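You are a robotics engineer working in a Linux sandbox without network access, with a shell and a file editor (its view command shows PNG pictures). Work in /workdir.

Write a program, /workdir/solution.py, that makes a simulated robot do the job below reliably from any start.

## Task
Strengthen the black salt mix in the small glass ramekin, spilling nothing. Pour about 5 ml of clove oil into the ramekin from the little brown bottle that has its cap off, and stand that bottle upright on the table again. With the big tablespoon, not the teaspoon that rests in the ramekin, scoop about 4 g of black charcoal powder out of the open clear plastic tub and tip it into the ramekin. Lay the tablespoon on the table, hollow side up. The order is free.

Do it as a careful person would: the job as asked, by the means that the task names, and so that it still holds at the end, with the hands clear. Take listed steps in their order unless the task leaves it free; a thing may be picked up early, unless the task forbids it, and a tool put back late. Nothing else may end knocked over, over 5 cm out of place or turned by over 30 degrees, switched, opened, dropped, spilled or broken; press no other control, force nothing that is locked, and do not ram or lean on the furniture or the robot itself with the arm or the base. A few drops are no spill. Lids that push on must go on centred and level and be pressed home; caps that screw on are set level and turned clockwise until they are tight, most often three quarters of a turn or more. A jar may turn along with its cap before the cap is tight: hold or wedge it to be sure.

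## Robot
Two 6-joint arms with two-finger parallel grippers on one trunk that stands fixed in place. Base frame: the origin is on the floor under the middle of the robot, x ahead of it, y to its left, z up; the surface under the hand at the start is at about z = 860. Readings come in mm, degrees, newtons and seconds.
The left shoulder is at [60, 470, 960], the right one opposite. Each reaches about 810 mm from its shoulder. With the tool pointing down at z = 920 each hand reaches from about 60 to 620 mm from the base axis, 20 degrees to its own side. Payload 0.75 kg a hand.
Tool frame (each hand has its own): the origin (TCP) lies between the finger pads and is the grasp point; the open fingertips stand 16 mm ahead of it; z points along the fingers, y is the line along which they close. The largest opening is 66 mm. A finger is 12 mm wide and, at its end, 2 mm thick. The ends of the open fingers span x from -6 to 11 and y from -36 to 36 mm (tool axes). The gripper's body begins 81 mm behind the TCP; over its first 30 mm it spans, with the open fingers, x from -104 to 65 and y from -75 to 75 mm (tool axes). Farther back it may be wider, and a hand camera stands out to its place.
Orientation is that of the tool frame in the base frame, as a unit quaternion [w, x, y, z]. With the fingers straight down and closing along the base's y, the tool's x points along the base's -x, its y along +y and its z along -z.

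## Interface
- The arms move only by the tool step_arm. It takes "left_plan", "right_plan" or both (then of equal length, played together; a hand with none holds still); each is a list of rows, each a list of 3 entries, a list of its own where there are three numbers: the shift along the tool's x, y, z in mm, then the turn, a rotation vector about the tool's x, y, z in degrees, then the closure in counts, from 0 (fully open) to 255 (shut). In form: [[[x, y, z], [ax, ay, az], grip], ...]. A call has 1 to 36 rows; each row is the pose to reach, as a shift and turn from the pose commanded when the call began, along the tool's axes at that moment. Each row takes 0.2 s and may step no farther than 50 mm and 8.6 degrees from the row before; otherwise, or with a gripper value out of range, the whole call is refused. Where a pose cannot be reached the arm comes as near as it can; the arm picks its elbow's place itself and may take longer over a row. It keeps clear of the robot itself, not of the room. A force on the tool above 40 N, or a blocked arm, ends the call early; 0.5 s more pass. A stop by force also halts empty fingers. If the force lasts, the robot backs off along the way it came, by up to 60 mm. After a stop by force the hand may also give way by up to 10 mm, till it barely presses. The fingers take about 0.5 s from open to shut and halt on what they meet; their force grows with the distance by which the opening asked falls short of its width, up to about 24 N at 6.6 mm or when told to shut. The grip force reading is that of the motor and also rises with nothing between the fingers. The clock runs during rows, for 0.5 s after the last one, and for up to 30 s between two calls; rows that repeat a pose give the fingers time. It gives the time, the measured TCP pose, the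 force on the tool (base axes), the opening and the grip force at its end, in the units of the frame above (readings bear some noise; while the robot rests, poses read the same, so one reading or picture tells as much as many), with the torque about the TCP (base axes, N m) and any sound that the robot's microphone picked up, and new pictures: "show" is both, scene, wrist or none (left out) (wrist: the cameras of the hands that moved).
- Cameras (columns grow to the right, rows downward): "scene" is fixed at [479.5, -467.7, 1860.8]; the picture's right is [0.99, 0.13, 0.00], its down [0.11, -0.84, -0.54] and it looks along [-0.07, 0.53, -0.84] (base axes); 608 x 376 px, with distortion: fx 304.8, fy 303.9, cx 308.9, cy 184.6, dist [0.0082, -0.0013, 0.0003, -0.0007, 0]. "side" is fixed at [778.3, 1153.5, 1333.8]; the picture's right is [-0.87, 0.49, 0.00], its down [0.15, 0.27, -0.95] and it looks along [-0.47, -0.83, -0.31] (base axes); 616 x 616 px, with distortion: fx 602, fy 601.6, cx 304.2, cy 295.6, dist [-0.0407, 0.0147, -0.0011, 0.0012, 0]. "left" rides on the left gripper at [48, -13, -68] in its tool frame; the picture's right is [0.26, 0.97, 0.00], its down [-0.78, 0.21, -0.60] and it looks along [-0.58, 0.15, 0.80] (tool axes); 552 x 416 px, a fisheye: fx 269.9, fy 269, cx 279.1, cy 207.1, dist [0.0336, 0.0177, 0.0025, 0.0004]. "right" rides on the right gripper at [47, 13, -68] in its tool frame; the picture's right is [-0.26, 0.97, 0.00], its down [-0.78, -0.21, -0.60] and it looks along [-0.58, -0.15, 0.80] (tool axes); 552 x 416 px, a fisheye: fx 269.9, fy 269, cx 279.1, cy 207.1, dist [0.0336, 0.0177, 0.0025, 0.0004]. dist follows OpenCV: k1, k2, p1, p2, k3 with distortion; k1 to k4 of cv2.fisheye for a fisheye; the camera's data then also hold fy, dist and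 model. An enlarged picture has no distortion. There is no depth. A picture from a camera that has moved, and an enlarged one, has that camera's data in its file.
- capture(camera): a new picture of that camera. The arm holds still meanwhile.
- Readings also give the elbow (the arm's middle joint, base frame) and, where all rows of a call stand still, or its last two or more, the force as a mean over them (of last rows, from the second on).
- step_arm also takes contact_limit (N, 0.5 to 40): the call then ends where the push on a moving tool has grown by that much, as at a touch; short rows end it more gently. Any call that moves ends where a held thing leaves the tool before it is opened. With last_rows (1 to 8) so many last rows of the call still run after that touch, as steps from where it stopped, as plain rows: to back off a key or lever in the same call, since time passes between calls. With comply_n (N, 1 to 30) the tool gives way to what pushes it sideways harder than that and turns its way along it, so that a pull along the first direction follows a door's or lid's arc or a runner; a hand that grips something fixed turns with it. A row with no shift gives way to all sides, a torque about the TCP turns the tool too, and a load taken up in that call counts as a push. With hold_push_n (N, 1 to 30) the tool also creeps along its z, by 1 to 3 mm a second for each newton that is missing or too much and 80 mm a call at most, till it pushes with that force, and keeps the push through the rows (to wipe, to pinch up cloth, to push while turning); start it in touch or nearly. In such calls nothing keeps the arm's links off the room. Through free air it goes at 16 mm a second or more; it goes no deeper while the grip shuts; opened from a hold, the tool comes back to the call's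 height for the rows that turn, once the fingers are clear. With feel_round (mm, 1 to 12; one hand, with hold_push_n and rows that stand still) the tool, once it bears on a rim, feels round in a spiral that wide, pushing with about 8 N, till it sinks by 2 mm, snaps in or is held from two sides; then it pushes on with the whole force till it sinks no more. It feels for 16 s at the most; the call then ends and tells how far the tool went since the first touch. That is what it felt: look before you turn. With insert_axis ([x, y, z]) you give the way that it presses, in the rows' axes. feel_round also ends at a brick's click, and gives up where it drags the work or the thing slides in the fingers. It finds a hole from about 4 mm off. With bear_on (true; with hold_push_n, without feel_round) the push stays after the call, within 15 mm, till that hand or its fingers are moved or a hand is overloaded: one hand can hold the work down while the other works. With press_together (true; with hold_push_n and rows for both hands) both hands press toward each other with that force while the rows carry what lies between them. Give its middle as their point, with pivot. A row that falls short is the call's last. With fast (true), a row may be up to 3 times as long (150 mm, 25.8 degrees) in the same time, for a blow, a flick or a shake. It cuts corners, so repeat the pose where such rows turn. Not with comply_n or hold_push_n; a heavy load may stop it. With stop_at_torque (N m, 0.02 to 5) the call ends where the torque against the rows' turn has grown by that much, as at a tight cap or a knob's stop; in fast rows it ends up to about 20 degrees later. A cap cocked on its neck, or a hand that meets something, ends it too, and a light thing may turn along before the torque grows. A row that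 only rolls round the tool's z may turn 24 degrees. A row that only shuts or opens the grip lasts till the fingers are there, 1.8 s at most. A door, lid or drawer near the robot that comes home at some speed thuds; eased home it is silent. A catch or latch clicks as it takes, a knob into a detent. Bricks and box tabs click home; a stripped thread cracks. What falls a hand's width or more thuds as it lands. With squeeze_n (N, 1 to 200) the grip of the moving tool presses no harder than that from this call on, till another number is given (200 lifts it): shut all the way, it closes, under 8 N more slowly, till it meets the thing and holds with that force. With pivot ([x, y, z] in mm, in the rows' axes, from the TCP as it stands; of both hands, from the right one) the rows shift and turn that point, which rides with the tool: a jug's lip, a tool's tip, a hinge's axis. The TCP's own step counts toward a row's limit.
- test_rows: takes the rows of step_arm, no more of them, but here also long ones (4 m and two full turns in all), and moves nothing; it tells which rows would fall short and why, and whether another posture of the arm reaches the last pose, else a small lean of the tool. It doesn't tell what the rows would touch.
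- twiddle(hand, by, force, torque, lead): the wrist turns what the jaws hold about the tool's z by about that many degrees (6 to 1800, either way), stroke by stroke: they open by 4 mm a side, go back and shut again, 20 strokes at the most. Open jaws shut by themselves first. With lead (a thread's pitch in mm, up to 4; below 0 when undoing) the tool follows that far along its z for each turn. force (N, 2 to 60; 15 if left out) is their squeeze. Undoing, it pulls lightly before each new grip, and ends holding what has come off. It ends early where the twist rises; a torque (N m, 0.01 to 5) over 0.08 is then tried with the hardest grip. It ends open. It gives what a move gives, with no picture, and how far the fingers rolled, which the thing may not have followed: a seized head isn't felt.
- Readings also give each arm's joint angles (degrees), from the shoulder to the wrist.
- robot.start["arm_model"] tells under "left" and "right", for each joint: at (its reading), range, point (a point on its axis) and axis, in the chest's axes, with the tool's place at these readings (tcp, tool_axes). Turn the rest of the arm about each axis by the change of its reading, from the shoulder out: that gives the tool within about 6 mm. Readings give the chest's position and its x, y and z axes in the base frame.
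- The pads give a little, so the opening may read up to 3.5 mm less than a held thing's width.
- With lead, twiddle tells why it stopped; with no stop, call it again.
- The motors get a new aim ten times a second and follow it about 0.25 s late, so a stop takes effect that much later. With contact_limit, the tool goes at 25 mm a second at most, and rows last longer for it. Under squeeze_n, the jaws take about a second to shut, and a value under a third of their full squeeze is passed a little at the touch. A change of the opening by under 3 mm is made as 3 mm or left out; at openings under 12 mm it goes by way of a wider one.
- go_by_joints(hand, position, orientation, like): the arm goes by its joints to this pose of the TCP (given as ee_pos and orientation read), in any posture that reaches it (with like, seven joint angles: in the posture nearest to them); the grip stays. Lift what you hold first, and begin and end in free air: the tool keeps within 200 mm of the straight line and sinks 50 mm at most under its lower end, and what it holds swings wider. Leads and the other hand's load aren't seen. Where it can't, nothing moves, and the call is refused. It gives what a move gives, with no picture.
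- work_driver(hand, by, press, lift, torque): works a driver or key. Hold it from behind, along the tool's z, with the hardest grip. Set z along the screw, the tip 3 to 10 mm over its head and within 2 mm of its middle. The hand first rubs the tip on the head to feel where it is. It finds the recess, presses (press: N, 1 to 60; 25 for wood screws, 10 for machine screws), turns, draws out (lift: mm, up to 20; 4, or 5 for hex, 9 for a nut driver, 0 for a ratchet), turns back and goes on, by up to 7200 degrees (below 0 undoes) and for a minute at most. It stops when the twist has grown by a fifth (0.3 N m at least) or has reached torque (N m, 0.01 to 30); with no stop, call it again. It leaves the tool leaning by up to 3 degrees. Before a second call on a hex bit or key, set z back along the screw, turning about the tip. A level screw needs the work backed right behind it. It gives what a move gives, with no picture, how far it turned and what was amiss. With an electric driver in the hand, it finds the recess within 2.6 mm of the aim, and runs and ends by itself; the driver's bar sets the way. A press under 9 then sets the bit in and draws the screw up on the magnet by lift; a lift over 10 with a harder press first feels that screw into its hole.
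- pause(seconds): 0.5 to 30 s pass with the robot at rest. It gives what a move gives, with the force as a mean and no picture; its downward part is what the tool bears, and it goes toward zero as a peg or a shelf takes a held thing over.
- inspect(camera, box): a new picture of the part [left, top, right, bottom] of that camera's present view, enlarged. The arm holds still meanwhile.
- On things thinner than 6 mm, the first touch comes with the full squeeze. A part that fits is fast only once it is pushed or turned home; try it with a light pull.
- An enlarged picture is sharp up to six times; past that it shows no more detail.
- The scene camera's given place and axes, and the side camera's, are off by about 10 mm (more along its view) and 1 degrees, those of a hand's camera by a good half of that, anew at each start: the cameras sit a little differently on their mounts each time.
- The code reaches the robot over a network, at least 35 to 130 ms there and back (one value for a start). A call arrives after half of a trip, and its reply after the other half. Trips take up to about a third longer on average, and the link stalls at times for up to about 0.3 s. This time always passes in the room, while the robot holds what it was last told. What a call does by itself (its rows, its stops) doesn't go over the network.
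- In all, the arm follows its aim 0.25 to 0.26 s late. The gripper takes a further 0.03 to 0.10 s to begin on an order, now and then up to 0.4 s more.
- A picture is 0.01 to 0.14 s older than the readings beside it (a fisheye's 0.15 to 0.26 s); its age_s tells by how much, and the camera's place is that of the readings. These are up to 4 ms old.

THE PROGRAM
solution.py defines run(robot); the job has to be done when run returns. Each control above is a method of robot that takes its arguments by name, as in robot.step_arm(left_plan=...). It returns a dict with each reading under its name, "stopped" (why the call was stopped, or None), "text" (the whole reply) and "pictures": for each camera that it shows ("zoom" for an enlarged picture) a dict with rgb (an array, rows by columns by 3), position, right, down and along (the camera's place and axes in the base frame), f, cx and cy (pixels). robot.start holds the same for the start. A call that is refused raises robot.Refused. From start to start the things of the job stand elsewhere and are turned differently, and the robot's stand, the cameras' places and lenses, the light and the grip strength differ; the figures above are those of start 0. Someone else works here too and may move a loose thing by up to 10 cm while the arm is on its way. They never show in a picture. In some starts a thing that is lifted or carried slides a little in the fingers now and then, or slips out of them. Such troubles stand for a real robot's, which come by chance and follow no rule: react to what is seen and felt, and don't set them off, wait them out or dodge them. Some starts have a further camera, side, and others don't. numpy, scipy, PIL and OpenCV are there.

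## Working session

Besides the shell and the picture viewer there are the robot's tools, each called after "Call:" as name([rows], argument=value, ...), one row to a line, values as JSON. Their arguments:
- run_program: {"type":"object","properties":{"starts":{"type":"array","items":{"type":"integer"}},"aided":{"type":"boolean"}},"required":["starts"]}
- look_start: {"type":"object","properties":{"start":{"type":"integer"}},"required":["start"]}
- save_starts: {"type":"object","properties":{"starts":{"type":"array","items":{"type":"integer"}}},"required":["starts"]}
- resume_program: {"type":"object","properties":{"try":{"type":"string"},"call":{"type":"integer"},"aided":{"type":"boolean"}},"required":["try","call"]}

Start 0 reads:
time: 0.0
left_ee_pos: [267.6, 763.9, 1101.7]
left_orientation: [-0.004, -0.001, 1.0, -0.006]
left_wrist_force: [0.3, -0.2, 0.3]
left_wrist_torque: [0.03, -0.04, -0.04]
left_width: 65.9
left_gripper_force: 0.1
left_joint angles: [-54.8, 1.2, 0.0, 80.6, 0.0, 99.1, -54.7]
left_elbow: [98.1, 524.1, 1259.1]
right_ee_pos: [288.9, -29.1, 1101.1]
right_orientation: [-0.003, 0.0, 1.0, -0.009]
right_wrist_force: [-3.2, -6.2, -3.5]
right_wrist_torque: [0.27, -0.13, 0.04]
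right_width: 65.9
right_gripper_force: 0.0
right_joint angles: [62.6, 42.9, 0.0, 14.5, 0.0, 123.7, 62.5]
right_elbow: [173.9, -249.9, 1138.9]
chest position: [0.1, 0.0, 960.0]
chest axes: [[1.0, 0.0, 0.0], [0.0, 1.0, 0.0], [0.0, 0.0, 1.0]]
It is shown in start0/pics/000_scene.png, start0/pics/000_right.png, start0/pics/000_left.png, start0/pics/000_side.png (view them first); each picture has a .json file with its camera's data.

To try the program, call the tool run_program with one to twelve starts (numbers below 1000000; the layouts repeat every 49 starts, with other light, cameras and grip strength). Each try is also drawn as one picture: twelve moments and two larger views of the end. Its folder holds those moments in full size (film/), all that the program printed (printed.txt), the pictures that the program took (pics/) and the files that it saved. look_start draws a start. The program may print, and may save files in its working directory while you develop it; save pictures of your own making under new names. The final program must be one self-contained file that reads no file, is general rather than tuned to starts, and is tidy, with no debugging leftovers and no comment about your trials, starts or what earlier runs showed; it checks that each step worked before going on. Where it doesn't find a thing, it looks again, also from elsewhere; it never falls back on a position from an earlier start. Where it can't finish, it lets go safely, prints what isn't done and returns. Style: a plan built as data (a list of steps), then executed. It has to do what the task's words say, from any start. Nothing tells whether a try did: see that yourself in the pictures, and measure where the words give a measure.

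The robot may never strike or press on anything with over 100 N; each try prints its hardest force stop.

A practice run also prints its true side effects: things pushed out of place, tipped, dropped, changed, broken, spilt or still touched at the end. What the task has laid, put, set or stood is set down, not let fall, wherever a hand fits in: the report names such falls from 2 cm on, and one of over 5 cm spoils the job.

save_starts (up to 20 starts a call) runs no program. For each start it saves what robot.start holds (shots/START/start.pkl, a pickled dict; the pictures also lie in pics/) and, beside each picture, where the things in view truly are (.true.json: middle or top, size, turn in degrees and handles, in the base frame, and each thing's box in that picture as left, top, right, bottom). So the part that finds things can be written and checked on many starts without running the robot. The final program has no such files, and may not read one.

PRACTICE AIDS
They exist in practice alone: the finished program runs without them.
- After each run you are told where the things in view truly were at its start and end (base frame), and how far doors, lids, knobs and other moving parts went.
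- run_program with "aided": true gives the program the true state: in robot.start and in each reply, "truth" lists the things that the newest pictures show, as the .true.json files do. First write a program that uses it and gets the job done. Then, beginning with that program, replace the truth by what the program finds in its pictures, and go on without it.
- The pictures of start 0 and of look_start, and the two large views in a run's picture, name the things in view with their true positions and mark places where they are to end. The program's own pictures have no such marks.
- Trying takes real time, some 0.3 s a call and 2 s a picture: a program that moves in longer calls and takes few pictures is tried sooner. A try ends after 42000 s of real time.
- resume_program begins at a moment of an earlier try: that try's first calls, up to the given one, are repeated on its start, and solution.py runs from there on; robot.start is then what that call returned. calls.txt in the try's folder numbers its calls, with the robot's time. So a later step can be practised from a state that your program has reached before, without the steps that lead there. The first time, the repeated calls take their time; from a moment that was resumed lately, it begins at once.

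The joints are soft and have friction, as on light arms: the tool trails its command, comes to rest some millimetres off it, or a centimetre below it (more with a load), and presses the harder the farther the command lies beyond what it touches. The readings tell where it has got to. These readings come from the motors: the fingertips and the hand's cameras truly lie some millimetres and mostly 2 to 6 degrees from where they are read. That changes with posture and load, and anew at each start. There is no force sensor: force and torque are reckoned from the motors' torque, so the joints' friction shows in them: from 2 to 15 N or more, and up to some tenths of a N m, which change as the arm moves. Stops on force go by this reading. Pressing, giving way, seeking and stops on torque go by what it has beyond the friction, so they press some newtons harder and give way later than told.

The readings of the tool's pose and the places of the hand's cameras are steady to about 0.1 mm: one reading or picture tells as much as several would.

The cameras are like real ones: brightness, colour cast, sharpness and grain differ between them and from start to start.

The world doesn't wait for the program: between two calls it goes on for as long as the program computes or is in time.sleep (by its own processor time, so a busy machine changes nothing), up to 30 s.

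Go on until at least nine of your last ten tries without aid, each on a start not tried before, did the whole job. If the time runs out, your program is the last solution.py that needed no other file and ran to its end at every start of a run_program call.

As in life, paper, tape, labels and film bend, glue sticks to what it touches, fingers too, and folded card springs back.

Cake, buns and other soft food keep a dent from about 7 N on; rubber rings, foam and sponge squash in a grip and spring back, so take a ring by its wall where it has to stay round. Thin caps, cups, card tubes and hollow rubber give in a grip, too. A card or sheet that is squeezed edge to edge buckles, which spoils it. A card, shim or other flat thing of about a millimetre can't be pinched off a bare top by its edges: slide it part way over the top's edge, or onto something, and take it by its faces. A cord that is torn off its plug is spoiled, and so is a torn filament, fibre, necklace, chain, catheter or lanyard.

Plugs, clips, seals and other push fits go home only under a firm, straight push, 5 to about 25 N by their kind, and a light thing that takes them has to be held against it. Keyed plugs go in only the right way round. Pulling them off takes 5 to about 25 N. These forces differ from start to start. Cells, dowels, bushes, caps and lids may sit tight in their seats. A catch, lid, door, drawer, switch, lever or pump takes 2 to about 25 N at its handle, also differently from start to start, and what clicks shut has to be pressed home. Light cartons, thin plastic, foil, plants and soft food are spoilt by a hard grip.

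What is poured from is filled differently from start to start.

```bash
cd /workdir && ls -laR . | head -60 && for f in start0/pics/*.json; do echo $f; cat $f; echo; done; nproc; free -g; python3 -c "import cv2, scipy, numpy; print(cv2.__version__, scipy.__version__, numpy.__version__)"; pip list 2>/dev/null
```

```text
.:
total 16
drwxr-xr-x  4 agent agent 4096 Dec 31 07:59 .
drwxr-xr-x 22 root  root  4096 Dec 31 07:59 ..
drwxr-xr-x  2 agent agent 4096 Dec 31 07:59 pics
drwxr-xr-x  3 agent agent 4096 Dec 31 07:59 start0

./pics:
total 8
drwxr-xr-x 2 agent agent 4096 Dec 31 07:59 .
drwxr-xr-x 4 agent agent 4096 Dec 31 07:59 ..

./start0:
total 12
drwxr-xr-x 3 agent agent 4096 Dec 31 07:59 .
drwxr-xr-x 4 agent agent 4096 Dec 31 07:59 ..
drwxr-xr-x 2 agent agent 4096 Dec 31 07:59 pics

./start0/pics:
total 1560
drwxr-xr-x 2 agent agent   4096 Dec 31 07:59 .
drwxr-xr-x 3 agent agent   4096 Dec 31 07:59 ..
-rw-r--r-- 1 agent agent    271 Jan  1  1970 000_left.json
-rw-r--r-- 1 agent agent 319945 Jan  1  1970 000_left.png
-rw-r--r-- 1 agent agent    271 Jan  1  1970 000_right.json
-rw-r--r-- 1 agent agent 336560 Jan  1  1970 000_right.png
-rw-r--r-- 1 agent agent    275 Jan  1  1970 000_scene.json
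-rw-r--r-- 1 agent agent 391329 Jan  1  1970 000_scene.png
-rw-r--r-- 1 agent agent    276 Jan  1  1970 000_side.json
-rw-r--r-- 1 agent agent 513219 Jan  1  1970 000_side.png
start0/pics/000_left.json
{"position": [221.1, 751.7, 1169.9], "right": [-0.259, 0.9659, -0.0092], "down": [0.7795, 0.2147, 0.5884], "along": [0.5702, 0.1452, -0.8085], "f": 269.9, "cx": 279.1, "cy": 207.1, "fy": 269.0, "dist": [0.0336, 0.0177, 0.0025, 0.0004], "model": "fisheye", "age_s": 0.231}
start0/pics/000_right.json
{"position": [241.8, -15.2, 1169.5], "right": [0.254, 0.967, -0.0177], "down": [0.7802, -0.1939, 0.5948], "along": [0.5718, -0.1649, -0.8037], "f": 269.9, "cx": 279.1, "cy": 207.1, "fy": 269.0, "dist": [0.0336, 0.0177, 0.0025, 0.0004], "model": "fisheye", "age_s": 0.173}
start0/pics/000_scene.json
{"position": [479.5, -467.7, 1860.8], "right": [0.9921, 0.1256, 0.0], "down": [0.1058, -0.8359, -0.5387], "along": [-0.0676, 0.5344, -0.8425], "f": 304.8, "cx": 308.9, "cy": 184.6, "fy": 303.9, "dist": [0.0082, -0.0013, 0.0003, -0.0007, 0], "model": "radial", "age_s": 0.045}
start0/pics/000_side.json
{"position": [778.3, 1153.5, 1333.8], "right": [-0.8699, 0.4933, 0.0], "down": [0.1505, 0.2654, -0.9523], "along": [-0.4698, -0.8284, -0.3051], "f": 602.0, "cx": 304.2, "cy": 295.6, "fy": 601.6, "dist": [-0.0407, 0.0147, -0.0011, 0.0012, 0], "model": "radial", "age_s": 0.015}
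2
               total        used        free      shared  buff/cache   available
Mem:               3           0           3           0           0           3
Swap:              0           0           0
4.12.0 1.16.1 2.3.5
```

View /workdir/start0/pics/000_scene.png

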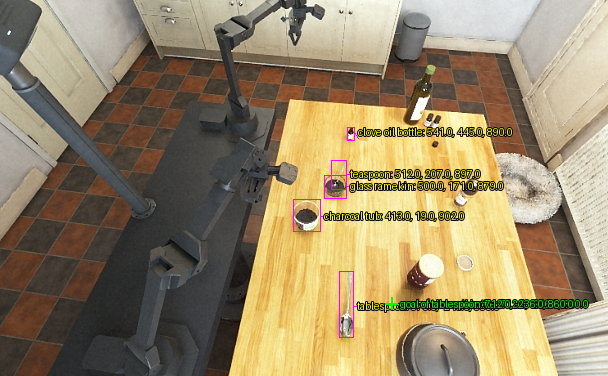

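View /workdir/start0/pics/000_right.png

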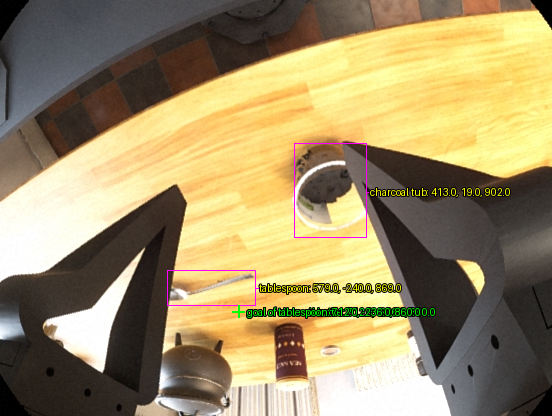

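View /workdir/start0/pics/000_left.png

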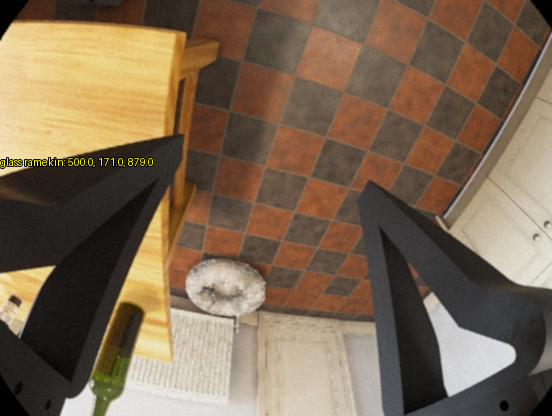

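View /workdir/start0/pics/000_side.png

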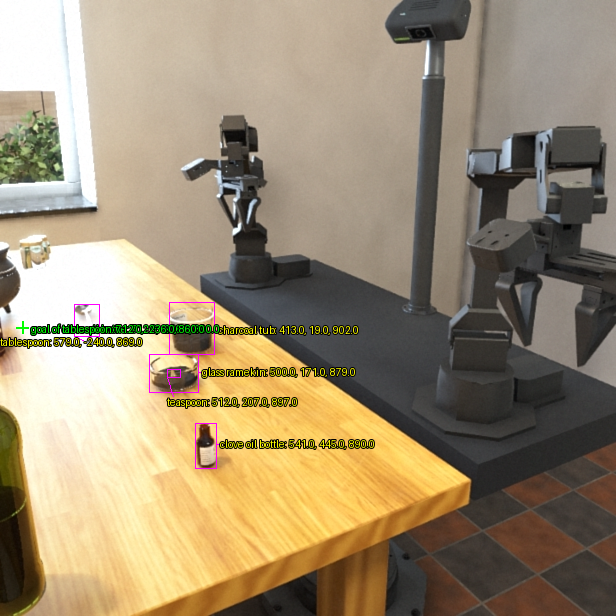

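Call:
save_starts(starts=[0,1,2,3,4,5,6,7,8,9,10,11,12,13,14,15,16,17,18,19])

```text
shots/0: start.pkl, pics/000_scene.true.json, pics/000_right.true.json, pics/000_left.true.json, pics/000_side.true.json
shots/1: start.pkl, pics/000_scene.true.json, pics/000_right.true.json, pics/000_left.true.json, pics/000_side.true.json
shots/2: start.pkl, pics/000_scene.true.json, pics/000_right.true.json, pics/000_left.true.json, pics/000_side.true.json
shots/3: start.pkl, pics/000_scene.true.json, pics/000_right.true.json, pics/000_left.true.json, pics/000_side.true.json
shots/4: start.pkl, pics/000_scene.true.json, pics/000_right.true.json, pics/000_left.true.json, pics/000_side.true.json
shots/5: start.pkl, pics/000_scene.true.json, pics/000_right.true.json, pics/000_left.true.json, pics/000_side.true.json
shots/6: start.pkl, pics/000_scene.true.json, pics/000_right.true.json, pics/000_left.true.json, pics/000_side.true.json
shots/7: start.pkl, pics/000_scene.true.json, pics/000_right.true.json, pics/000_left.true.json, pics/000_side.true.json
shots/8: start.pkl, pics/000_scene.true.json, pics/000_right.true.json, pics/000_left.true.json, pics/000_side.true.json
shots/9: start.pkl, pics/000_scene.true.json, pics/000_right.true.json, pics/000_left.true.json, pics/000_side.true.json
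shots/10: start.pkl, pics/000_scene.true.json, pics/000_right.true.json, pics/000_left.true.json, pics/000_side.true.json
shots/11: start.pkl, pics/000_scene.true.json, pics/000_right.true.json, pics/000_left.true.json, pics/000_side.true.json
shots/12: start.pkl, pics/000_scene.true.json, pics/000_right.true.json, pics/000_left.true.json, pics/000_side.true.json
shots/13: start.pkl, pics/000_scene.true.json, pics/000_right.true.json, pics/000_left.true.json, pics/000_side.true.json
shots/14: start.pkl, pics/000_scene.true.json, pics/000_right.true.json, pics/000_left.true.json, pics/000_side.true.json
shots/15: start.pkl, pics/000_scene.true.json, pics/000_right.true.json, pics/000_left.true.json, pics/000_side.true.json
shots/16: start.pkl, pics/000_scene.true.json, pics/000_right.true.json, pics/000_left.true.json, pics/000_side.true.json
shots/17: start.pkl, pics/000_scene.true.json, pics/000_right.true.json, pics/000_left.true.json, pics/000_side.true.json
shots/18: start.pkl, pics/000_scene.true.json, pics/000_right.true.json, pics/000_left.true.json, pics/000_side.true.json
shots/19: start.pkl, pics/000_scene.true.json, pics/000_right.true.json, pics/000_left.true.json, pics/000_side.true.json
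```

```bash
cd /workdir && ls -R shots | head -40; cat shots/0/pics/*scene.true.json
```

```text
shots:
0
1
10
11
12
13
14
15
16
17
18
19
2
3
4
5
6
7
8
9

shots/0:
pics
start.pkl

shots/0/pics:
000_left.json
000_left.png
000_left.true.json
000_right.json
000_right.png
000_right.true.json
000_scene.json
000_scene.png
000_scene.true.json
000_side.json
000_side.png
000_side.true.json

{"time_s": 0.0, "things": [{"name": "clove oil bottle", "centre": [541.0, 445.0, 890.0], "size": [26.0, 26.0, 60.0], "yaw": -84.0, "tilt": 0, "foot_top_z": [860.0, 920.0], "box": [347, 127, 354, 140]}, {"name": "glass ramekin", "centre": [500.0, 171.0, 879.0], "size": [86.0, 83.0, 38.0], "yaw": -90.0, "tilt": 0, "foot_top_z": [860.0, 898.0], "box": [324, 175, 346, 198]}, {"name": "oak table", "top": [712.0, -236.0, 860.0], "size": [1740.0, 840.0], "yaw": -89.0}, {"name": "tablespoon", "centre": [579.0, -240.0, 869.0], "size": [199.0, 42.0, 18.0], "yaw": -91.0, "tilt": 0, "foot_top_z": [860.0, 878.0], "handles": [[579.0, -212.0, 869.0]], "box": [339, 271, 353, 337]}, {"name": "charcoal tub", "centre": [413.0, 19.0, 902.0], "size": [89.0, 87.0, 84.0], "yaw": 37.0, "tilt": 0, "foot_top_z": [860.0, 944.0], "box": [293, 199, 320, 231]}, {"name": "teaspoon", "centre": [512.0, 207.0, 897.0], "size": [140.0, 29.0, 14.0], "yaw": -106.0, "tilt": 25, "foot_top_z": [861.0, 933.0], "handles": [[517.0, 224.0, 905.0]], "box": [331, 160, 346, 189]}]}
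```

Call:
save_starts(starts=[20,21,22,23,24,25,26,27,28,29,30,31,32,33,34,35])

```text
shots/20: start.pkl, pics/000_scene.true.json, pics/000_right.true.json, pics/000_left.true.json, pics/000_side.true.json
shots/21: start.pkl, pics/000_scene.true.json, pics/000_right.true.json, pics/000_left.true.json, pics/000_side.true.json
shots/22: start.pkl, pics/000_scene.true.json, pics/000_right.true.json, pics/000_left.true.json, pics/000_side.true.json
shots/23: start.pkl, pics/000_scene.true.json, pics/000_right.true.json, pics/000_left.true.json, pics/000_side.true.json
shots/24: start.pkl, pics/000_scene.true.json, pics/000_right.true.json, pics/000_left.true.json, pics/000_side.true.json
shots/25: start.pkl, pics/000_scene.true.json, pics/000_right.true.json, pics/000_left.true.json, pics/000_side.true.json
shots/26: start.pkl, pics/000_scene.true.json, pics/000_right.true.json, pics/000_left.true.json, pics/000_side.true.json
shots/27: start.pkl, pics/000_scene.true.json, pics/000_right.true.json, pics/000_left.true.json, pics/000_side.true.json
shots/28: start.pkl, pics/000_scene.true.json, pics/000_right.true.json, pics/000_left.true.json, pics/000_side.true.json
shots/29: start.pkl, pics/000_scene.true.json, pics/000_right.true.json, pics/000_left.true.json, pics/000_side.true.json
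shots/30: start.pkl, pics/000_scene.true.json, pics/000_right.true.json, pics/000_left.true.json, pics/000_side.true.json
shots/31: start.pkl, pics/000_scene.true.json, pics/000_right.true.json, pics/000_left.true.json, pics/000_side.true.json
shots/32: start.pkl, pics/000_scene.true.json, pics/000_right.true.json, pics/000_left.true.json, pics/000_side.true.json
shots/33: start.pkl, pics/000_scene.true.json, pics/000_right.true.json, pics/000_left.true.json, pics/000_side.true.json
shots/34: start.pkl, pics/000_scene.true.json, pics/000_right.true.json, pics/000_left.true.json, pics/000_side.true.json
shots/35: start.pkl, pics/000_scene.true.json, pics/000_right.true.json, pics/000_left.true.json, pics/000_side.true.json
```

```bash
cd /workdir && cat > show.py <<'E'
import pickle, json, glob, numpy as np
np.set_printoptions(precision=3, suppress=True, linewidth=200)
s=pickle.load(open('shots/0/start.pkl','rb'))
for k,v in s.items():
    if k=='pictures':
        for c,p in v.items(): print(c,{a:(b.shape if a=='rgb' else b) for a,b in p.items()})
    else: print(k,v)
for i in range(20):
    s=pickle.load(open(f'shots/{i}/start.pkl','rb'))
    t={}
    for f in glob.glob(f'shots/{i}/pics/*.true.json'):
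        for th in json.load(open(f))['things']: t[th['name']]=th
    print(i, list(s['pictures']), s['left_ee_pos'], s['right_ee_pos'], s['pictures']['scene']['position'], s['pictures']['scene']['f'], s['pictures']['scene']['rgb'].shape, s['pictures'].get('side',{}).get('position'))
    for n,th in t.items(): print('    ',n, th.get('centre',th.get('top')), th['size'], th['yaw'])
E
python3 show.py
```

```text
stopped None
text time: 0.0
left_ee_pos: [267.6, 763.9, 1101.7]
left_orientation: [-0.004, -0.001, 1.0, -0.006]
left_wrist_force: [0.3, -0.2, 0.3]
left_wrist_torque: [0.03, -0.04, -0.04]
left_width: 65.9
left_gripper_force: 0.1
left_joint angles: [-54.8, 1.2, 0.0, 80.6, 0.0, 99.1, -54.7]
left_elbow: [98.1, 524.1, 1259.1]
right_ee_pos: [288.9, -29.1, 1101.1]
right_orientation: [-0.003, 0.0, 1.0, -0.009]
right_wrist_force: [-3.2, -6.2, -3.5]
right_wrist_torque: [0.27, -0.13, 0.04]
right_width: 65.9
right_gripper_force: 0.0
right_joint angles: [62.6, 42.9, 0.0, 14.5, 0.0, 123.7, 62.5]
right_elbow: [173.9, -249.9, 1138.9]
chest position: [0.1, 0.0, 960.0]
chest axes: [[1.0, 0.0, 0.0], [0.0, 1.0, 0.0], [0.0, 0.0, 1.0]]
time 0.0
left_ee_pos [267.6, 763.9, 1101.7]
left_orientation [-0.004, -0.001, 1.0, -0.006]
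left_wrist_force [0.3, -0.2, 0.3]
left_wrist_torque [0.03, -0.04, -0.04]
left_width 65.9
left_gripper_force 0.1
left_joint angles [-54.8, 1.2, 0.0, 80.6, 0.0, 99.1, -54.7]
left_elbow [98.1, 524.1, 1259.1]
right_ee_pos [288.9, -29.1, 1101.1]
right_orientation [-0.003, 0.0, 1.0, -0.009]
right_wrist_force [-3.2, -6.2, -3.5]
right_wrist_torque [0.27, -0.13, 0.04]
right_width 65.9
right_gripper_force 0.0
right_joint angles [62.6, 42.9, 0.0, 14.5, 0.0, 123.7, 62.5]
right_elbow [173.9, -249.9, 1138.9]
chest position [0.1, 0.0, 960.0]
chest axes [[1.0, 0.0, 0.0], [0.0, 1.0, 0.0], [0.0, 0.0, 1.0]]
scene {'position': array([ 479.5, -467.7, 1860.8]), 'right': array([0.992, 0.126, 0.   ]), 'down': array([ 0.106, -0.836, -0.539]), 'along': array([-0.068,  0.534, -0.843]), 'f': 304.8, 'cx': 308.9, 'cy': 184.6, 'fy': 303.9, 'dist': array([ 0.008, -0.001,  0.   , -0.001,  0.   ]), 'model': 'radial', 'age_s': 0.045, 'rgb': (376, 608, 3)}
right {'position': array([ 241.8,  -15.2, 1169.5]), 'right': array([ 0.254,  0.967, -0.018]), 'down': array([ 0.78 , -0.194,  0.595]), 'along': array([ 0.572, -0.165, -0.804]), 'f': 269.9, 'cx': 279.1, 'cy': 207.1, 'fy': 269.0, 'dist': array([0.034, 0.018, 0.003, 0.   ]), 'model': 'fisheye', 'age_s': 0.173, 'rgb': (416, 552, 3)}
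left {'position': array([ 221.1,  751.7, 1169.9]), 'right': array([-0.259,  0.966, -0.009]), 'down': array([0.779, 0.215, 0.588]), 'along': array([ 0.57 ,  0.145, -0.808]), 'f': 269.9, 'cx': 279.1, 'cy': 207.1, 'fy': 269.0, 'dist': array([0.034, 0.018, 0.003, 0.   ]), 'model': 'fisheye', 'age_s': 0.231, 'rgb': (416, 552, 3)}
side {'position': array([ 778.3, 1153.5, 1333.8]), 'right': array([-0.87 ,  0.493,  0.   ]), 'down': array([ 0.15 ,  0.265, -0.952]), 'along': array([-0.47 , -0.828, -0.305]), 'f': 602.0, 'cx': 304.2, 'cy': 295.6, 'fy': 601.6, 'dist': array([-0.041,  0.015, -0.001,  0.001,  0.   ]), 'model': 'radial', 'age_s': 0.015, 'rgb': (616, 616, 3)}
arm_model {'left': {'at': [-54.75, 1.22, 0.0, 80.59, -0.04, 99.07, -54.72], 'range': [[-175.0, 175.0], [-104.0, 70.0], [0.0, 0.0], [2.0, 178.0], [-175.0, 175.0], [-105.0, 126.0], [-175.0, 175.0]], 'point': [[60.0, 470.0, -48.1], [60.0, 470.0, 0.0], [60.0, 470.0, 0.0], [98.0, 523.8, 298.7], [212.3, 685.5, 327.2], [269.4, 766.3, 341.4], [268.4, 765.1, 236.7]], 'axis': [[0.0, 0.0, -1.0], [-0.8167, 0.5771, 0.0], [0.0, 0.0, 0.0], [-0.8167, 0.5771, 0.0], [-0.5712, -0.8083, -0.1425], [-0.8167, 0.577, 0.0007], [0.0094, 0.0121, 0.9999]], 'slides': [False, False, False, False, False, False, False], 'tcp': [267.6, 763.9, 141.7], 'tool_axes': [[-1.0, -0.0014, 0.0087], [-0.0015, 0.9999, -0.0121], [-0.0086, -0.0121, -0.9999]]}, 'right': {'at': [62.59, 42.88, 0.0, 14.52, -0.03, 123.7, 62.5], 'range': [[-175.0, 175.0], [-104.0, 70.0], [0.0, 0.0], [2.0, 178.0], [-175.0, 175.0], [-105.0, 126.0], [-175.0, 175.0]], 'point': [[60.0, -470.0, -48.0], [60.0, -470.0, 0.0], [60.0, -470.0, 0.0], [174.1, -250.1, 179.3], [251.7, -100.5, 287.1], [290.4, -25.7, 341.0], [289.6, -27.5, 236.3]], 'axis': [[0.0, 0.0, 1.0], [-0.8877, 0.4604, 0.0], [0.0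, 0.0, 0.0], [-0.8877, 0.4604, 0.0], [0.3879, 0.7478, 0.5389], [-0.8876, 0.4606, -0.0004], [-0.0084, -0.0171, -0.9998]], 'slides': [False, False, False, False, False, False, False], 'tcp': [288.8, -29.1, 141.3], 'tool_axes': [[-1.0, -0.0004, 0.0076], [-0.0005, 0.9999, -0.0171], [-0.0076, -0.0171, -0.9998]]}}
0 ['scene', 'right', 'left', 'side'] [267.6, 763.9, 1101.7] [288.9, -29.1, 1101.1] [ 479.5 -467.7 1860.8] 304.8 (376, 608, 3) [ 778.3 1153.5 1333.8]
     clove oil bottle [541.0, 445.0, 890.0] [26.0, 26.0, 60.0] -84.0
     glass ramekin [500.0, 171.0, 879.0] [86.0, 83.0, 38.0] -90.0
     oak table [712.0, -236.0, 860.0] [1740.0, 840.0] -89.0
     tablespoon [579.0, -240.0, 869.0] [199.0, 42.0, 18.0] -91.0
     charcoal tub [413.0, 19.0, 902.0] [89.0, 87.0, 84.0] 37.0
     teaspoon [512.0, 207.0, 897.0] [140.0, 29.0, 14.0] -106.0
1 ['scene', 'right', 'left', 'side'] [267.6, 112.9, 1104.0] [272.5, -99.6, 1103.1] [ 817.4 -220.7 1726.9] 430.7 (376, 608, 3) [ 885.1 -647.9 1255.2]
     clove oil bottle [357.0, 316.0, 890.0] [26.0, 26.0, 60.0] -107.0
     glass ramekin [284.0, 50.0, 879.0] [86.0, 83.0, 38.0] -90.0
     oak table [662.0, -236.0, 860.0] [1740.0, 840.0] -89.0
     tablespoon [390.0, -342.0, 869.0] [199.0, 42.0, 18.0] -82.0
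     charcoal tub [251.0, -63.0, 902.0] [89.0, 87.0, 84.0] 100.0
     teaspoon [296.0, 86.0, 897.0] [140.0, 29.0, 14.0] -106.0
2 ['scene', 'right', 'left', 'side'] [284.8, 57.2, 1103.3] [291.5, -201.2, 1104.8] [-334.8 -463.5 1500.8] 509.6 (376, 608, 3) [-184.9  590.3 1213.2]
     clove oil bottle [228.0, 107.0, 890.0] [26.0, 26.0, 60.0] -34.0
     glass ramekin [283.0, 0.0, 879.0] [86.0, 83.0, 38.0] -90.0
     oak table [662.0, -286.0, 860.0] [1740.0, 840.0] -89.0
     tablespoon [309.0, -287.0, 869.0] [199.0, 42.0, 18.0] 170.0
     charcoal tub [376.0, -127.0, 902.0] [89.0, 87.0, 84.0] -124.0
     teaspoon [295.0, 36.0, 897.0] [140.0, 29.0, 14.0] -106.0
3 ['scene', 'right', 'left', 'side'] [264.7, 119.1, 1139.8] [315.4, -161.5, 1104.6] [ 814.5  356.1 1528.4] 444.1 (376, 608, 3) [ 811.  -659.9 1356.3]
     clove oil bottle [430.0, 266.0, 890.0] [26.0, 26.0, 60.0] 28.0
     glass ramekin [339.0, 50.0, 879.0] [86.0, 83.0, 38.0] -90.0
     oak table [662.0, -236.0, 860.0] [1740.0, 840.0] -89.0
     tablespoon [253.0, -359.0, 869.0] [199.0, 42.0, 18.0] 105.0
     charcoal tub [408.0, -199.0, 902.0] [89.0, 87.0, 84.0] -146.0
     teaspoon [351.0, 86.0, 897.0] [140.0, 29.0, 14.0] -106.0Traceback (most recent call last):
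  File "/workdir/show.py", line 14, in <module>
    for n,th in t.items(): print('    ',n, th.get('centre',th.get('top')), th['size'], th['yaw'])
                                                                           ~~^^^^^^^^
KeyError: 'size'
```

```bash
cd /workdir && cat > show.py <<'E'
import pickle, json, glob, numpy as np
np.set_printoptions(precision=0, suppress=True, linewidth=200)
for i in range(36):
    s=pickle.load(open(f'shots/{i}/start.pkl','rb'))
    t={}
    for f in glob.glob(f'shots/{i}/pics/*.true.json'):
        for th in json.load(open(f))['things']:
            if 'size' in th or th['name'] not in t: t[th['name']]=th
    g=lambda n:(str([int(x) for x in t[n].get('centre',t[n].get('top',[0]*3))[:2]])+' %d'%t[n].get('yaw',999)) if n in t else None
    print(i, 'side' in s['pictures'], s['pictures']['scene']['position'], int(s['pictures']['scene']['f']),'B',g('clove oil bottle'),'R',g('glass ramekin'),'T',g('charcoal tub'),'S',g('tablespoon'),'t',g('teaspoon'),'tab',t['oak table'].get('top'), [n for n in t if n not in('clove oil bottle','glass ramekin','charcoal tub','tablespoon','teaspoon','oak table')], s['arm_model']['left']['point'][1], s['chest position'])
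E
python3 show.py; grep -h -o '{"name"[^}]*}' shots/4/pics/*.true.json | grep -v size
```

```text
0 True [ 480. -468. 1861.] 304 B [541, 445] -84 R [500, 171] -90 T [413, 19] 37 S [579, -240] -91 t [512, 207] -106 tab [712.0, -236.0, 860.0] [] [60.0, 470.0, 0.0] [0.1, 0.0, 960.0]
1 True [ 817. -221. 1727.] 430 B [357, 316] -107 R [284, 50] -90 T [251, -63] 100 S [390, -342] -82 t [296, 86] -106 tab [662.0, -236.0, 860.0] [] [60.0, 470.0, 0.0] [-0.0, 0.1, 959.9]
2 True [-335. -464. 1501.] 509 B [228, 107] -34 R [283, 0] -90 T [376, -127] -124 S [309, -287] 170 t [295, 36] -106 tab [662.0, -286.0, 860.0] [] [60.0, 470.0, 0.0] [-0.1, 0.1, 960.0]
3 True [ 814.  356. 1528.] 444 B [430, 266] 28 R [339, 50] -90 T [408, -199] -146 S [253, -359] 105 t [351, 86] -106 tab [662.0, -236.0, 860.0] ['cauldron handle', 'salt drum lid'] [60.0, 470.0, 0.0] [0.1, -0.0, 959.8]
4 True [ 814.  236. 1712.] 492 B [460, 289] -14 R [500, 2] -90 T [355, -122] 60 S [408, -308] -128 t [512, 38] -106 tab [712.0, -436.0, 860.0] [] [60.0, 470.0, 0.0] [0.1, 0.2, 959.9]Traceback (most recent call last):
  File "/workdir/show.py", line 10, in <module>
    print(i, 'side' in s['pictures'], s['pictures']['scene']['position'], int(s['pictures']['scene']['f']),'B',g('clove oil bottle'),'R',g('glass ramekin'),'T',g('charcoal tub'),'S',g('tablespoon'),'t',g('teaspoon'),'tab',t['oak table'].get('top'), [n for n in t if n not in('clove oil bottle','glass ramekin','charcoal tub','tablespoon','teaspoon','oak table')], s['arm_model']['left']['point'][1], s['chest position'])
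                                                                                                                                                                                                                              ~^^^^^^^^^^^^^
KeyError: 'oak table'
```

```bash
cd /workdir && mkdir -p v && cat > mont.py <<'E'
import sys, cv2, numpy as np
def mont(files, out, cols=3, w=None, labels=None):
    ims=[cv2.imread(f) if isinstance(f,str) else f for f in files]
    if w: ims=[cv2.resize(i,(w,int(i.shape[0]*w/i.shape[1])),interpolation=cv2.INTER_AREA if w<i.shape[1] else cv2.INTER_CUBIC) for i in ims]
    H=max(i.shape[0] for i in ims); W=max(i.shape[1] for i in ims)
    rows=(len(ims)+cols-1)//cols
    o=np.zeros((rows*H,cols*W,3),np.uint8)
    for k,i in enumerate(ims):
        r,c=divmod(k,cols); o[r*H:r*H+i.shape[0],c*W:c*W+i.shape[1]]=i
        l=labels[k] if labels else (files[k][-24:] if isinstance(files[k],str) else str(k))
        cv2.putText(o,str(l),(c*W+3,r*H+14),0,0.45,(0,0,0),3);cv2.putText(o,str(l),(c*W+3,r*H+14),0,0.45,(0,255,255),1)
    cv2.imwrite(out,o)
if __name__=='__main__':
    mont(sys.argv[4:],sys.argv[1],int(sys.argv[2]),int(sys.argv[3]) or None)
E
python3 mont.py v/a.jpg 3 0 $(for i in 1 2 3 4 5 6 7 8 9 10 11 12; do echo shots/$i/pics/000_scene.png; done)
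```

```text
(no output)
```

View /workdir/v/a.jpg

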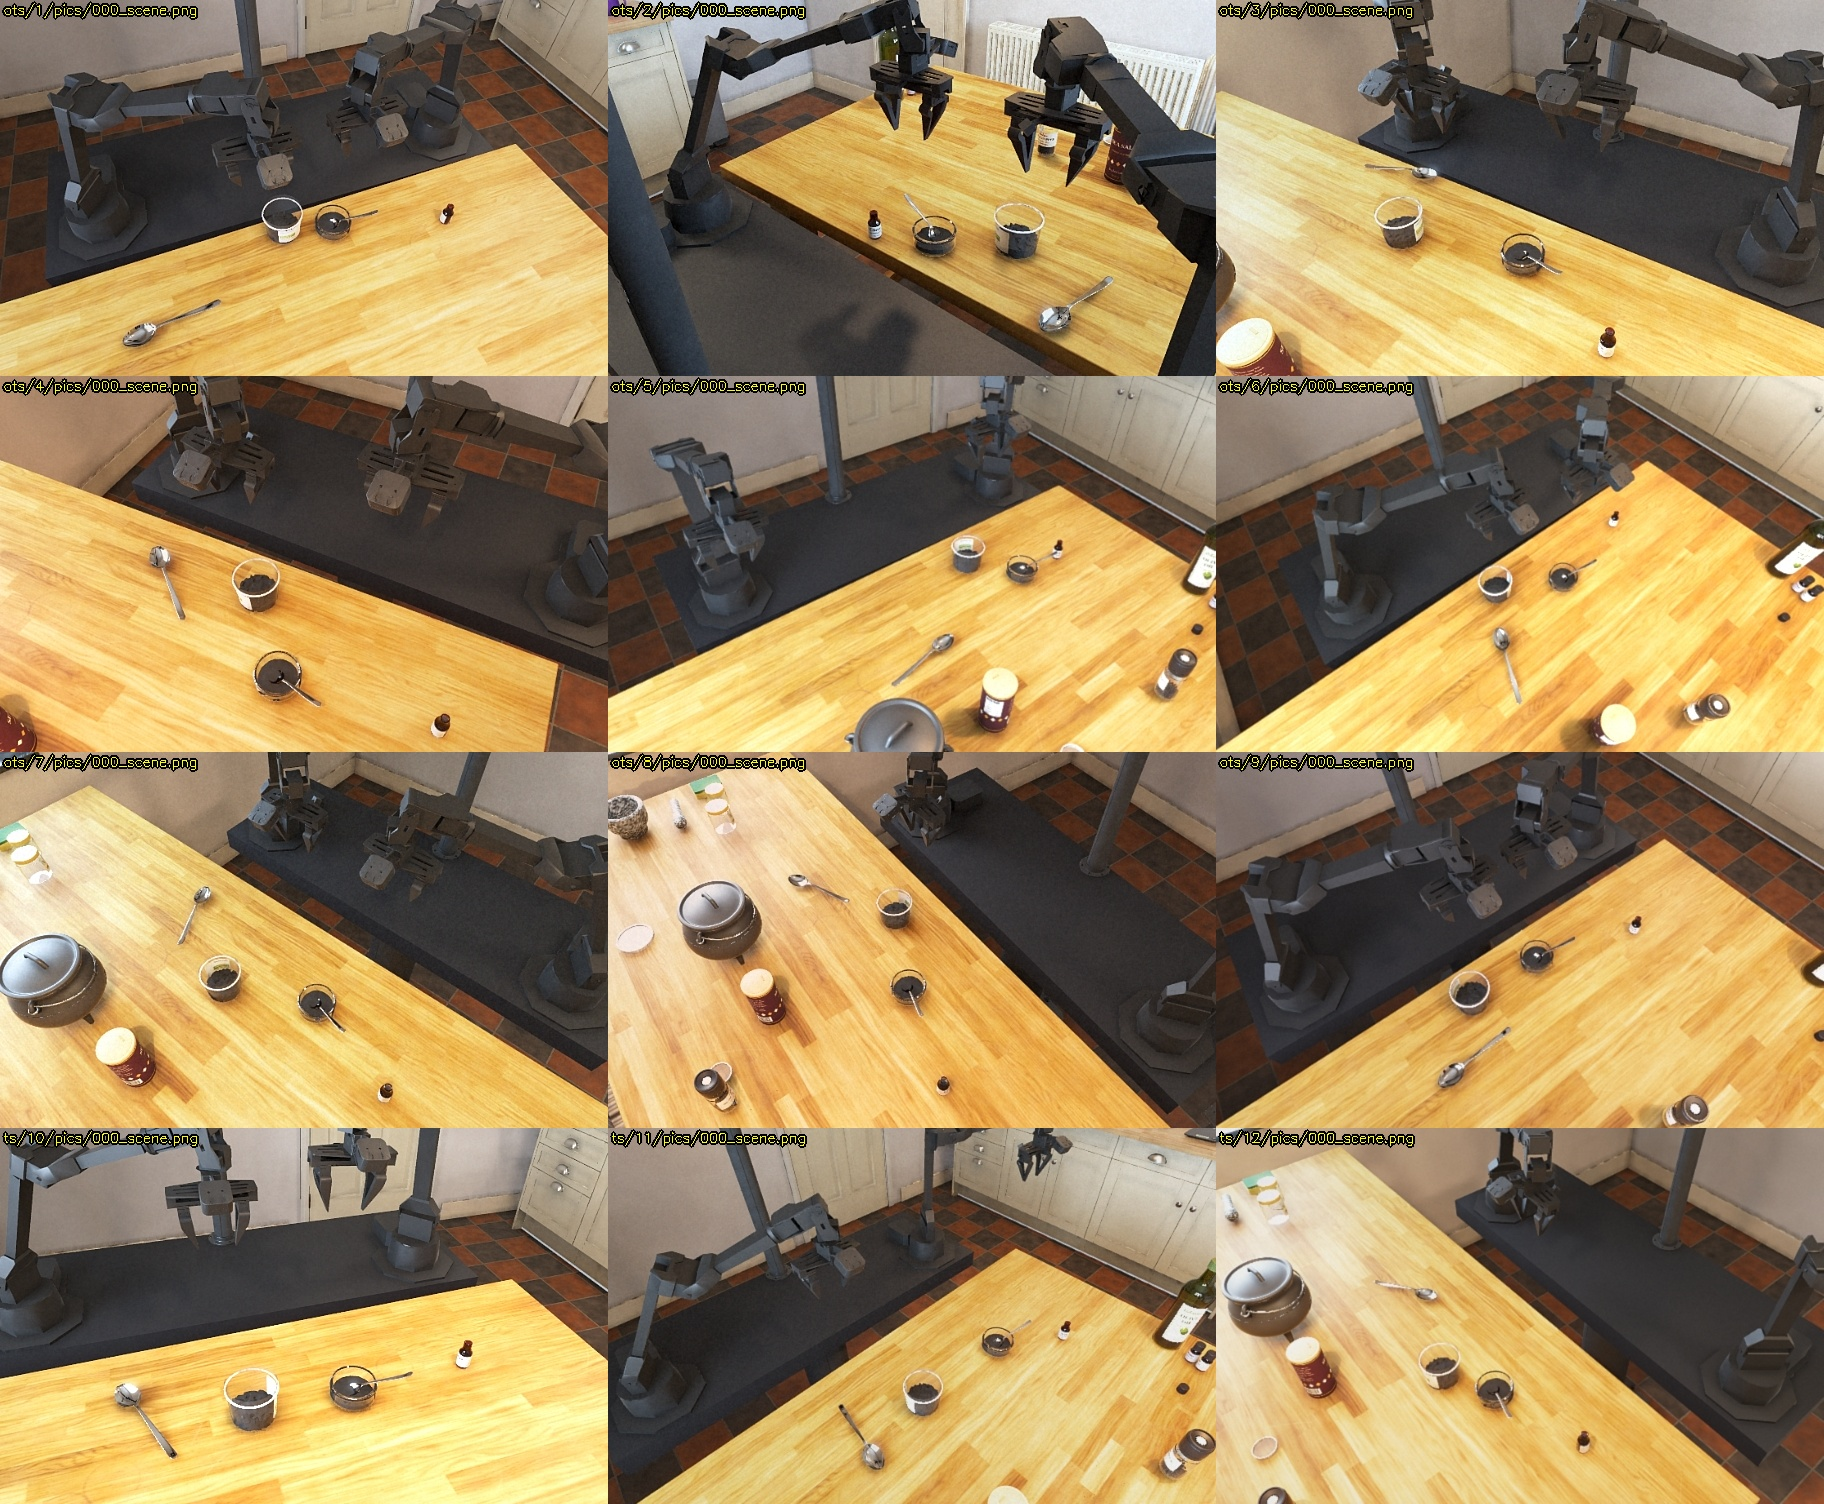

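```bash
cd /workdir && sed -i "s/t\['oak table'\].get('top')/t.get('oak table',{}).get('top')/; s/, s\['arm_model'\].*$/)/" show.py && python3 show.py
```

```text
0 True [ 480. -468. 1861.] 304 B [541, 445] -84 R [500, 171] -90 T [413, 19] 37 S [579, -240] -91 t [512, 207] -106 tab [712.0, -236.0, 860.0] []
1 True [ 817. -221. 1727.] 430 B [357, 316] -107 R [284, 50] -90 T [251, -63] 100 S [390, -342] -82 t [296, 86] -106 tab [662.0, -236.0, 860.0] []
2 True [-335. -464. 1501.] 509 B [228, 107] -34 R [283, 0] -90 T [376, -127] -124 S [309, -287] 170 t [295, 36] -106 tab [662.0, -286.0, 860.0] []
3 True [ 814.  356. 1528.] 444 B [430, 266] 28 R [339, 50] -90 T [408, -199] -146 S [253, -359] 105 t [351, 86] -106 tab [662.0, -236.0, 860.0] ['cauldron handle', 'salt drum lid']
4 True [ 814.  236. 1712.] 492 B [460, 289] -14 R [500, 2] -90 T [355, -122] 60 S [408, -308] -128 t [512, 38] -106 tab [712.0, -436.0, 860.0] []
5 True [1119. -604. 1849.] 509 B [451, 366] 22 R [450, 226] -90 T [330, 127] -108 S [538, -172] 99 t [462, 262] -106 tab None []
6 True [ 716. -340. 1754.] 338 B [326, 324] 22 R [386, 50] -90 T [294, -123] 144 S [485, -223] 160 t [398, 86] -106 tab [662.0, -236.0, 860.0] []
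7 True [ 839.  333. 1725.] 415 B [562, 279] 18 R [497, 50] -90 T [597, -149] -27 S [498, -379] -152 t [509, 86] -106 tab [762.0, -236.0, 860.0] []
8 True [ 827.  586. 1926.] 499 B [576, 297] -154 R [500, 54] -90 T [399, -159] -87 S [521, -372] -60 t [512, 90] -106 tab [712.0, -186.0, 860.0] []
9 True [ 745. -252. 1740.] 384 B [439, 319] 1 R [358, 50] -90 T [354, -141] -40 S [474, -206] -85 t [370, 86] -106 tab [712.0, -236.0, 860.0] []
10 True [1067. -138. 1532.] 488 B [483, 369] -9 R [500, 130] -90 T [493, -53] 179 S [457, -235] -155 t [512, 166] -106 tab [712.0, -236.0, 860.0] []
11 True [ 917. -340. 1678.] 377 B [652, 440] 9 R [550, 274] -90 T [542, 3] -23 S [508, -163] -8 t None tab [762.0, -186.0, 860.0] []
12 True [ 909.  694. 1855.] 509 B [487, 357] -103 R [550, 136] -90 T [614, 17] 94 S [538, -295] 119 t [562, 172] -106 tab [762.0, -236.0, 860.0] []
13 True [ 800. -445. 1591.] 393 B [614, 172] 132 R [500, 129] -90 T [523, 14] 84 S [526, -162] 141 t [512, 165] -106 tab [712.0, -286.0, 860.0] []
14 True [ 926.   25. 1717.] 509 B [455, 245] -93 R [500, 93] -90 T [441, -61] 178 S [559, -223] -118 t [512, 129] -106 tab [712.0, -236.0, 860.0] []
15 True [ 639. -590. 1716.] 464 B [400, 454] 125 R [450, 192] -90 T [579, 46] -46 S [320, -125] 73 t [462, 228] -106 tab [662.0, -236.0, 860.0] []
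16 True [ 870. -700. 1642.] 361 B [504, 225] -7 R [550, -14] -90 T [679, -178] -66 S [593, -375] -120 t [562, 22] -106 tab [762.0, -386.0, 860.0] []
17 True [ 930.  308. 1666.] 497 B [539, 363] 62 R [500, 174] -90 T [608, 42] -43 S [396, -128] -19 t [512, 210] -106 tab [712.0, -236.0, 860.0] []
18 True [1042. -355. 1477.] 418 B [489, 250] 160 R [403, 50] -90 T [312, -67] 3 S [517, -256] -63 t [415, 86] -106 tab [712.0, -236.0, 860.0] []
19 True [ 959. -166. 1570.] 423 B [382, 342] -65 R [461, 100] -90 T [572, -48] -138 S [410, -137] -91 t [473, 136] -106 tab [712.0, -186.0, 860.0] []
20 True [ 787. -559. 1625.] 345 B [374, 384] 177 R [393, 100] -90 T [471, -70] -112 S [470, -323] -18 t [405, 136] -106 tab [662.0, -186.0, 860.0] []
21 True [ 325. -676. 1757.] 509 B [596, 439] 27 R [450, 208] -90 T [330, 55] -90 S [406, -83] 20 t [462, 244] -106 tab None []
22 True [1065.  -78. 1442.] 472 B [588, 282] -119 R [446, 100] -90 T [574, 14] 17 S [464, -137] -9 t [458, 136] -106 tab [762.0, -186.0, 860.0] []
23 True [ 934. -299. 1554.] 412 B [419, 442] 115 R [500, 216] -90 T [477, 96] 145 S [487, -129] 108 t [512, 252] -106 tab [712.0, -186.0, 860.0] []
24 True [ 739.  950. 1533.] 509 B [562, 353] -85 R [500, 141] -90 T [416, -36] -168 S [439, -272] -91 t [512, 177] -106 tab [712.0, -236.0, 860.0] []
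25 True [1011. -269. 1692.] 446 B [593, 327] 64 R [500, 248] -90 T [636, 155] 78 S [405, -106] -141 t [512, 284] -106 tab [712.0, -136.0, 860.0] []
26 True [1027. -120. 1765.] 468 B [503, 69] 49 R [420, 0] -90 T [456, -176] -144 S [413, -432] -60 t [432, 36] -106 tab [712.0, -286.0, 860.0] ['olive oil cap', 'olive oil bottle']
27 True [ 884. -706. 1498.] 391 B [555, 310] -156 R [550, 54] -90 T [575, -200] 71 S [512, -375] 86 t [562, 90] -106 tab [762.0, -286.0, 860.0] []
28 True [1236. -445. 1693.] 509 B [589, 349] 106 R [550, 217] -90 T [496, 13] 164 S [465, -198] 175 t [562, 253] -106 tab [762.0, -186.0, 860.0] []
29 True [ 728. -702. 1431.] 407 B [442, 142] 111 R [538, 50] -90 T [577, -110] -136 S [461, -292] -163 t [550, 86] -106 tab [712.0, -236.0, 860.0] []
30 True [ 691.  577. 1557.] 509 B [432, 184] -4 R [500, -62] -90 T [452, -223] 102 S [628, -317] 81 t [512, -26] -106 tab [712.0, -536.0, 860.0] []
31 True [1154.  731. 1555.] 470 B [659, 327] -157 R [500, 142] -90 T [432, -44] 60 S [486, -291] -2 t [512, 178] -106 tab [712.0, -286.0, 860.0] []
32 True [ 897. -203. 1677.] 509 B [538, 133] -173 R [412, 0] -90 T [505, -142] -90 S [375, -410] 137 t [424, 36] -106 tab [712.0, -286.0, 860.0] []
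33 True [1238. -116. 1602.] 509 B [582, 212] -9 R [500, 41] -90 T [608, -127] -116 S [484, -290] 159 t [512, 77] -106 tab [712.0, -286.0, 860.0] []
34 True [  82.  785. 1731.] 354 B [613, 177] 59 R [527, 0] -90 T [660, -189] 121 S [495, -364] 31 t [539, 36] -106 tab [712.0, -286.0, 860.0] []
35 True [ 659. -770. 1488.] 498 B [452, 391] -145 R [500, 158] -90 T [379, 0] 44 S [533, -112] 172 t [512, 194] -106 tab None []
```

```bash
cd /workdir && cat > solution.py <<'E'
import numpy as np, json, os, sys
def run(robot):
    s=robot.start
    print(os.getcwd(), os.path.exists('/workdir/mont.py'), sys.version)
    print(json.dumps(s['truth'])[:5000])
    def proj(c,p):
        d=np.array(p)-c['position']; z=d@c['along']
        return c['cx']+c['f']*(d@c['right'])/z, c['cy']+c['f']*(d@c['down'])/z
    tr=s['truth']
    things=tr if isinstance(tr,list) else tr.get('things',[])
    pos={t['name']:t.get('centre') for t in things}
    for cam in ('scene','side'):
        for n in ('clove oil bottle','glass ramekin','charcoal tub','tablespoon'):
            u,v=proj(s['pictures'][cam],pos[n]); h=45 if n!='tablespoon' else 90
            try:
                r=robot.inspect(camera=cam,box=[int(u-h),int(v-h),int(u+h),int(v+h)])
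                print(cam,n,{k:(v.shape if k=='rgb' else v) for k,v in r['pictures']['zoom'].items()}, r.get('time'))
            except Exception as e: print(cam,n,repr(e))
    print(r['text'], list(r))
E
```

```text
(no output)
```

Call:
run_program(starts=[1], aided=true)

```text
start 1: the program ran to its end; ended at 1 s after 8 calls; force stops 0; side effects: none; picture: runs/003_start1/film.png
truly, at the start (base frame, mm): clove oil bottle middle [357.0, 316.0, 890.0], turned -107.0 degrees; glass ramekin middle [284.0, 50.0, 879.0], turned -90.0 degrees; oak table top [662.0, -236.0, 860.0], turned -89.0 degrees; tablespoon middle [390.0, -342.0, 869.0], turned -82.0 degrees; charcoal tub middle [251.0, -63.0, 902.0], turned 100.0 degrees; teaspoon middle [296.0, 86.0, 897.0], turned -106.0 degrees
truly, at the end (base frame, mm): clove oil bottle middle [357.0, 316.0, 890.0], turned -107.0 degrees; glass ramekin middle [284.0, 50.0, 879.0], turned -90.0 degrees; oak table top [662.0, -236.0, 860.0], turned -89.0 degrees; tablespoon middle [390.0, -342.0, 869.0], turned -82.0 degrees; charcoal tub middle [251.0, -63.0, 902.0], turned 100.0 degrees; teaspoon middle [296.0, 86.0, 897.0], turned -106.0 degrees
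les": [[386.0, -315.0, 869.0]]}, {"name": "charcoal tub", "centre": [251.0, -63.0, 902.0], "size": [89.0, 87.0, 84.0], "yaw": 100.0, "tilt": 0, "foot_top_z": [860.0, 944.0]}, {"name": "teaspoon", "centre": [296.0, 86.0, 897.0], "size": [140.0, 29.0, 14.0], "yaw": -106.0, "tilt": 25, "foot_top_z": [861.0, 933.0], "handles": [[301.0, 103.0, 905.0]]}]
scene clove oil bottle {'position': array([ 817.4, -220.7, 1726.9]), 'right': array([0.34  , 0.9404, 0.    ]), 'down': array([ 0.7367, -0.2664, -0.6216]), 'along': array([-0.5846,  0.2114, -0.7833]), 'f': 1802.1, 'cx': -298.7, 'cy': 124.1, 'age_s': 0.025, 'rgb': (378, 608, 3)} None
scene glass ramekin {'position': array([ 817.4, -220.7, 1726.9]), 'right': array([0.34  , 0.9404, 0.    ]), 'down': array([ 0.7367, -0.2664, -0.6216]), 'along': array([-0.5846,  0.2114, -0.7833]), 'f': 1800.4, 'cx': 178.0, 'cy': 82.2, 'age_s': 0.039, 'rgb': (378, 608, 3)} None
scene charcoal tub {'position': array([ 817.4, -220.7, 1726.9]), 'right': array([0.34  , 0.9404, 0.    ]), 'down': array([ 0.7367, -0.2664, -0.6216]), 'along': array([-0.5846,  0.2114, -0.7833]), 'f': 1802.1, 'cx': 382.9, 'cy': 94.6, 'age_s': 0.052, 'rgb': (378, 608, 3)} None
scene tablespoon Refused('395 is not a number from 0 to 376')
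side clove oil bottle {'position': array([ 885.1, -647.9, 1255.2]), 'right': array([0.6591, 0.7521, 0.    ]), 'down': array([ 0.2471, -0.2166, -0.9445]), 'along': array([-0.7103,  0.6225, -0.3286]), 'f': 4289.6, 'cx': -1170.4, 'cy': 290.4, 'age_s': 0.038, 'rgb': (616, 616, 3)} None
side glass ramekin {'position': array([ 885.1, -647.9, 1255.2]), 'right': array([0.6591, 0.7521, 0.    ]), 'down': array([ 0.2471, -0.2166, -0.9445]), 'along': array([-0.7103,  0.6225, -0.3286]), 'f': 4326.4, 'cx': -257.3, 'cy': 65.7, 'age_s': 0.052, 'rgb': (616, 616, 3)} None
side charcoal tub {'position': array([ 885.1, -647.9, 1255.2]), 'right': array([0.6591, 0.7521, 0.    ]), 'down': array([ 0.2471, -0.2166, -0.9445]), 'along': array([-0.7103,  0.6225, -0.3286]), 'f': 4334.7, 'cx': 206.7, 'cy': 79.3, 'age_s': 0.032, 'rgb': (616, 616, 3)} None
side tablespoon {'position': array([ 885.1, -647.9, 1255.2]), 'right': array([0.6591, 0.7521, 0.    ]), 'down': array([ 0.2471, -0.2166, -0.9445]), 'along': array([-0.7103,  0.6225, -0.3286]), 'f': 2135.7, 'cx': 622.0, 'cy': -257.8, 'age_s': 0.046, 'rgb': (616, 616, 3)} None
3.37 times; it has an f, cx and cy of its own ['stopped', 'text', '3.37 times; it has an f, cx and cy of its own', 'truth', 'pictures']
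```

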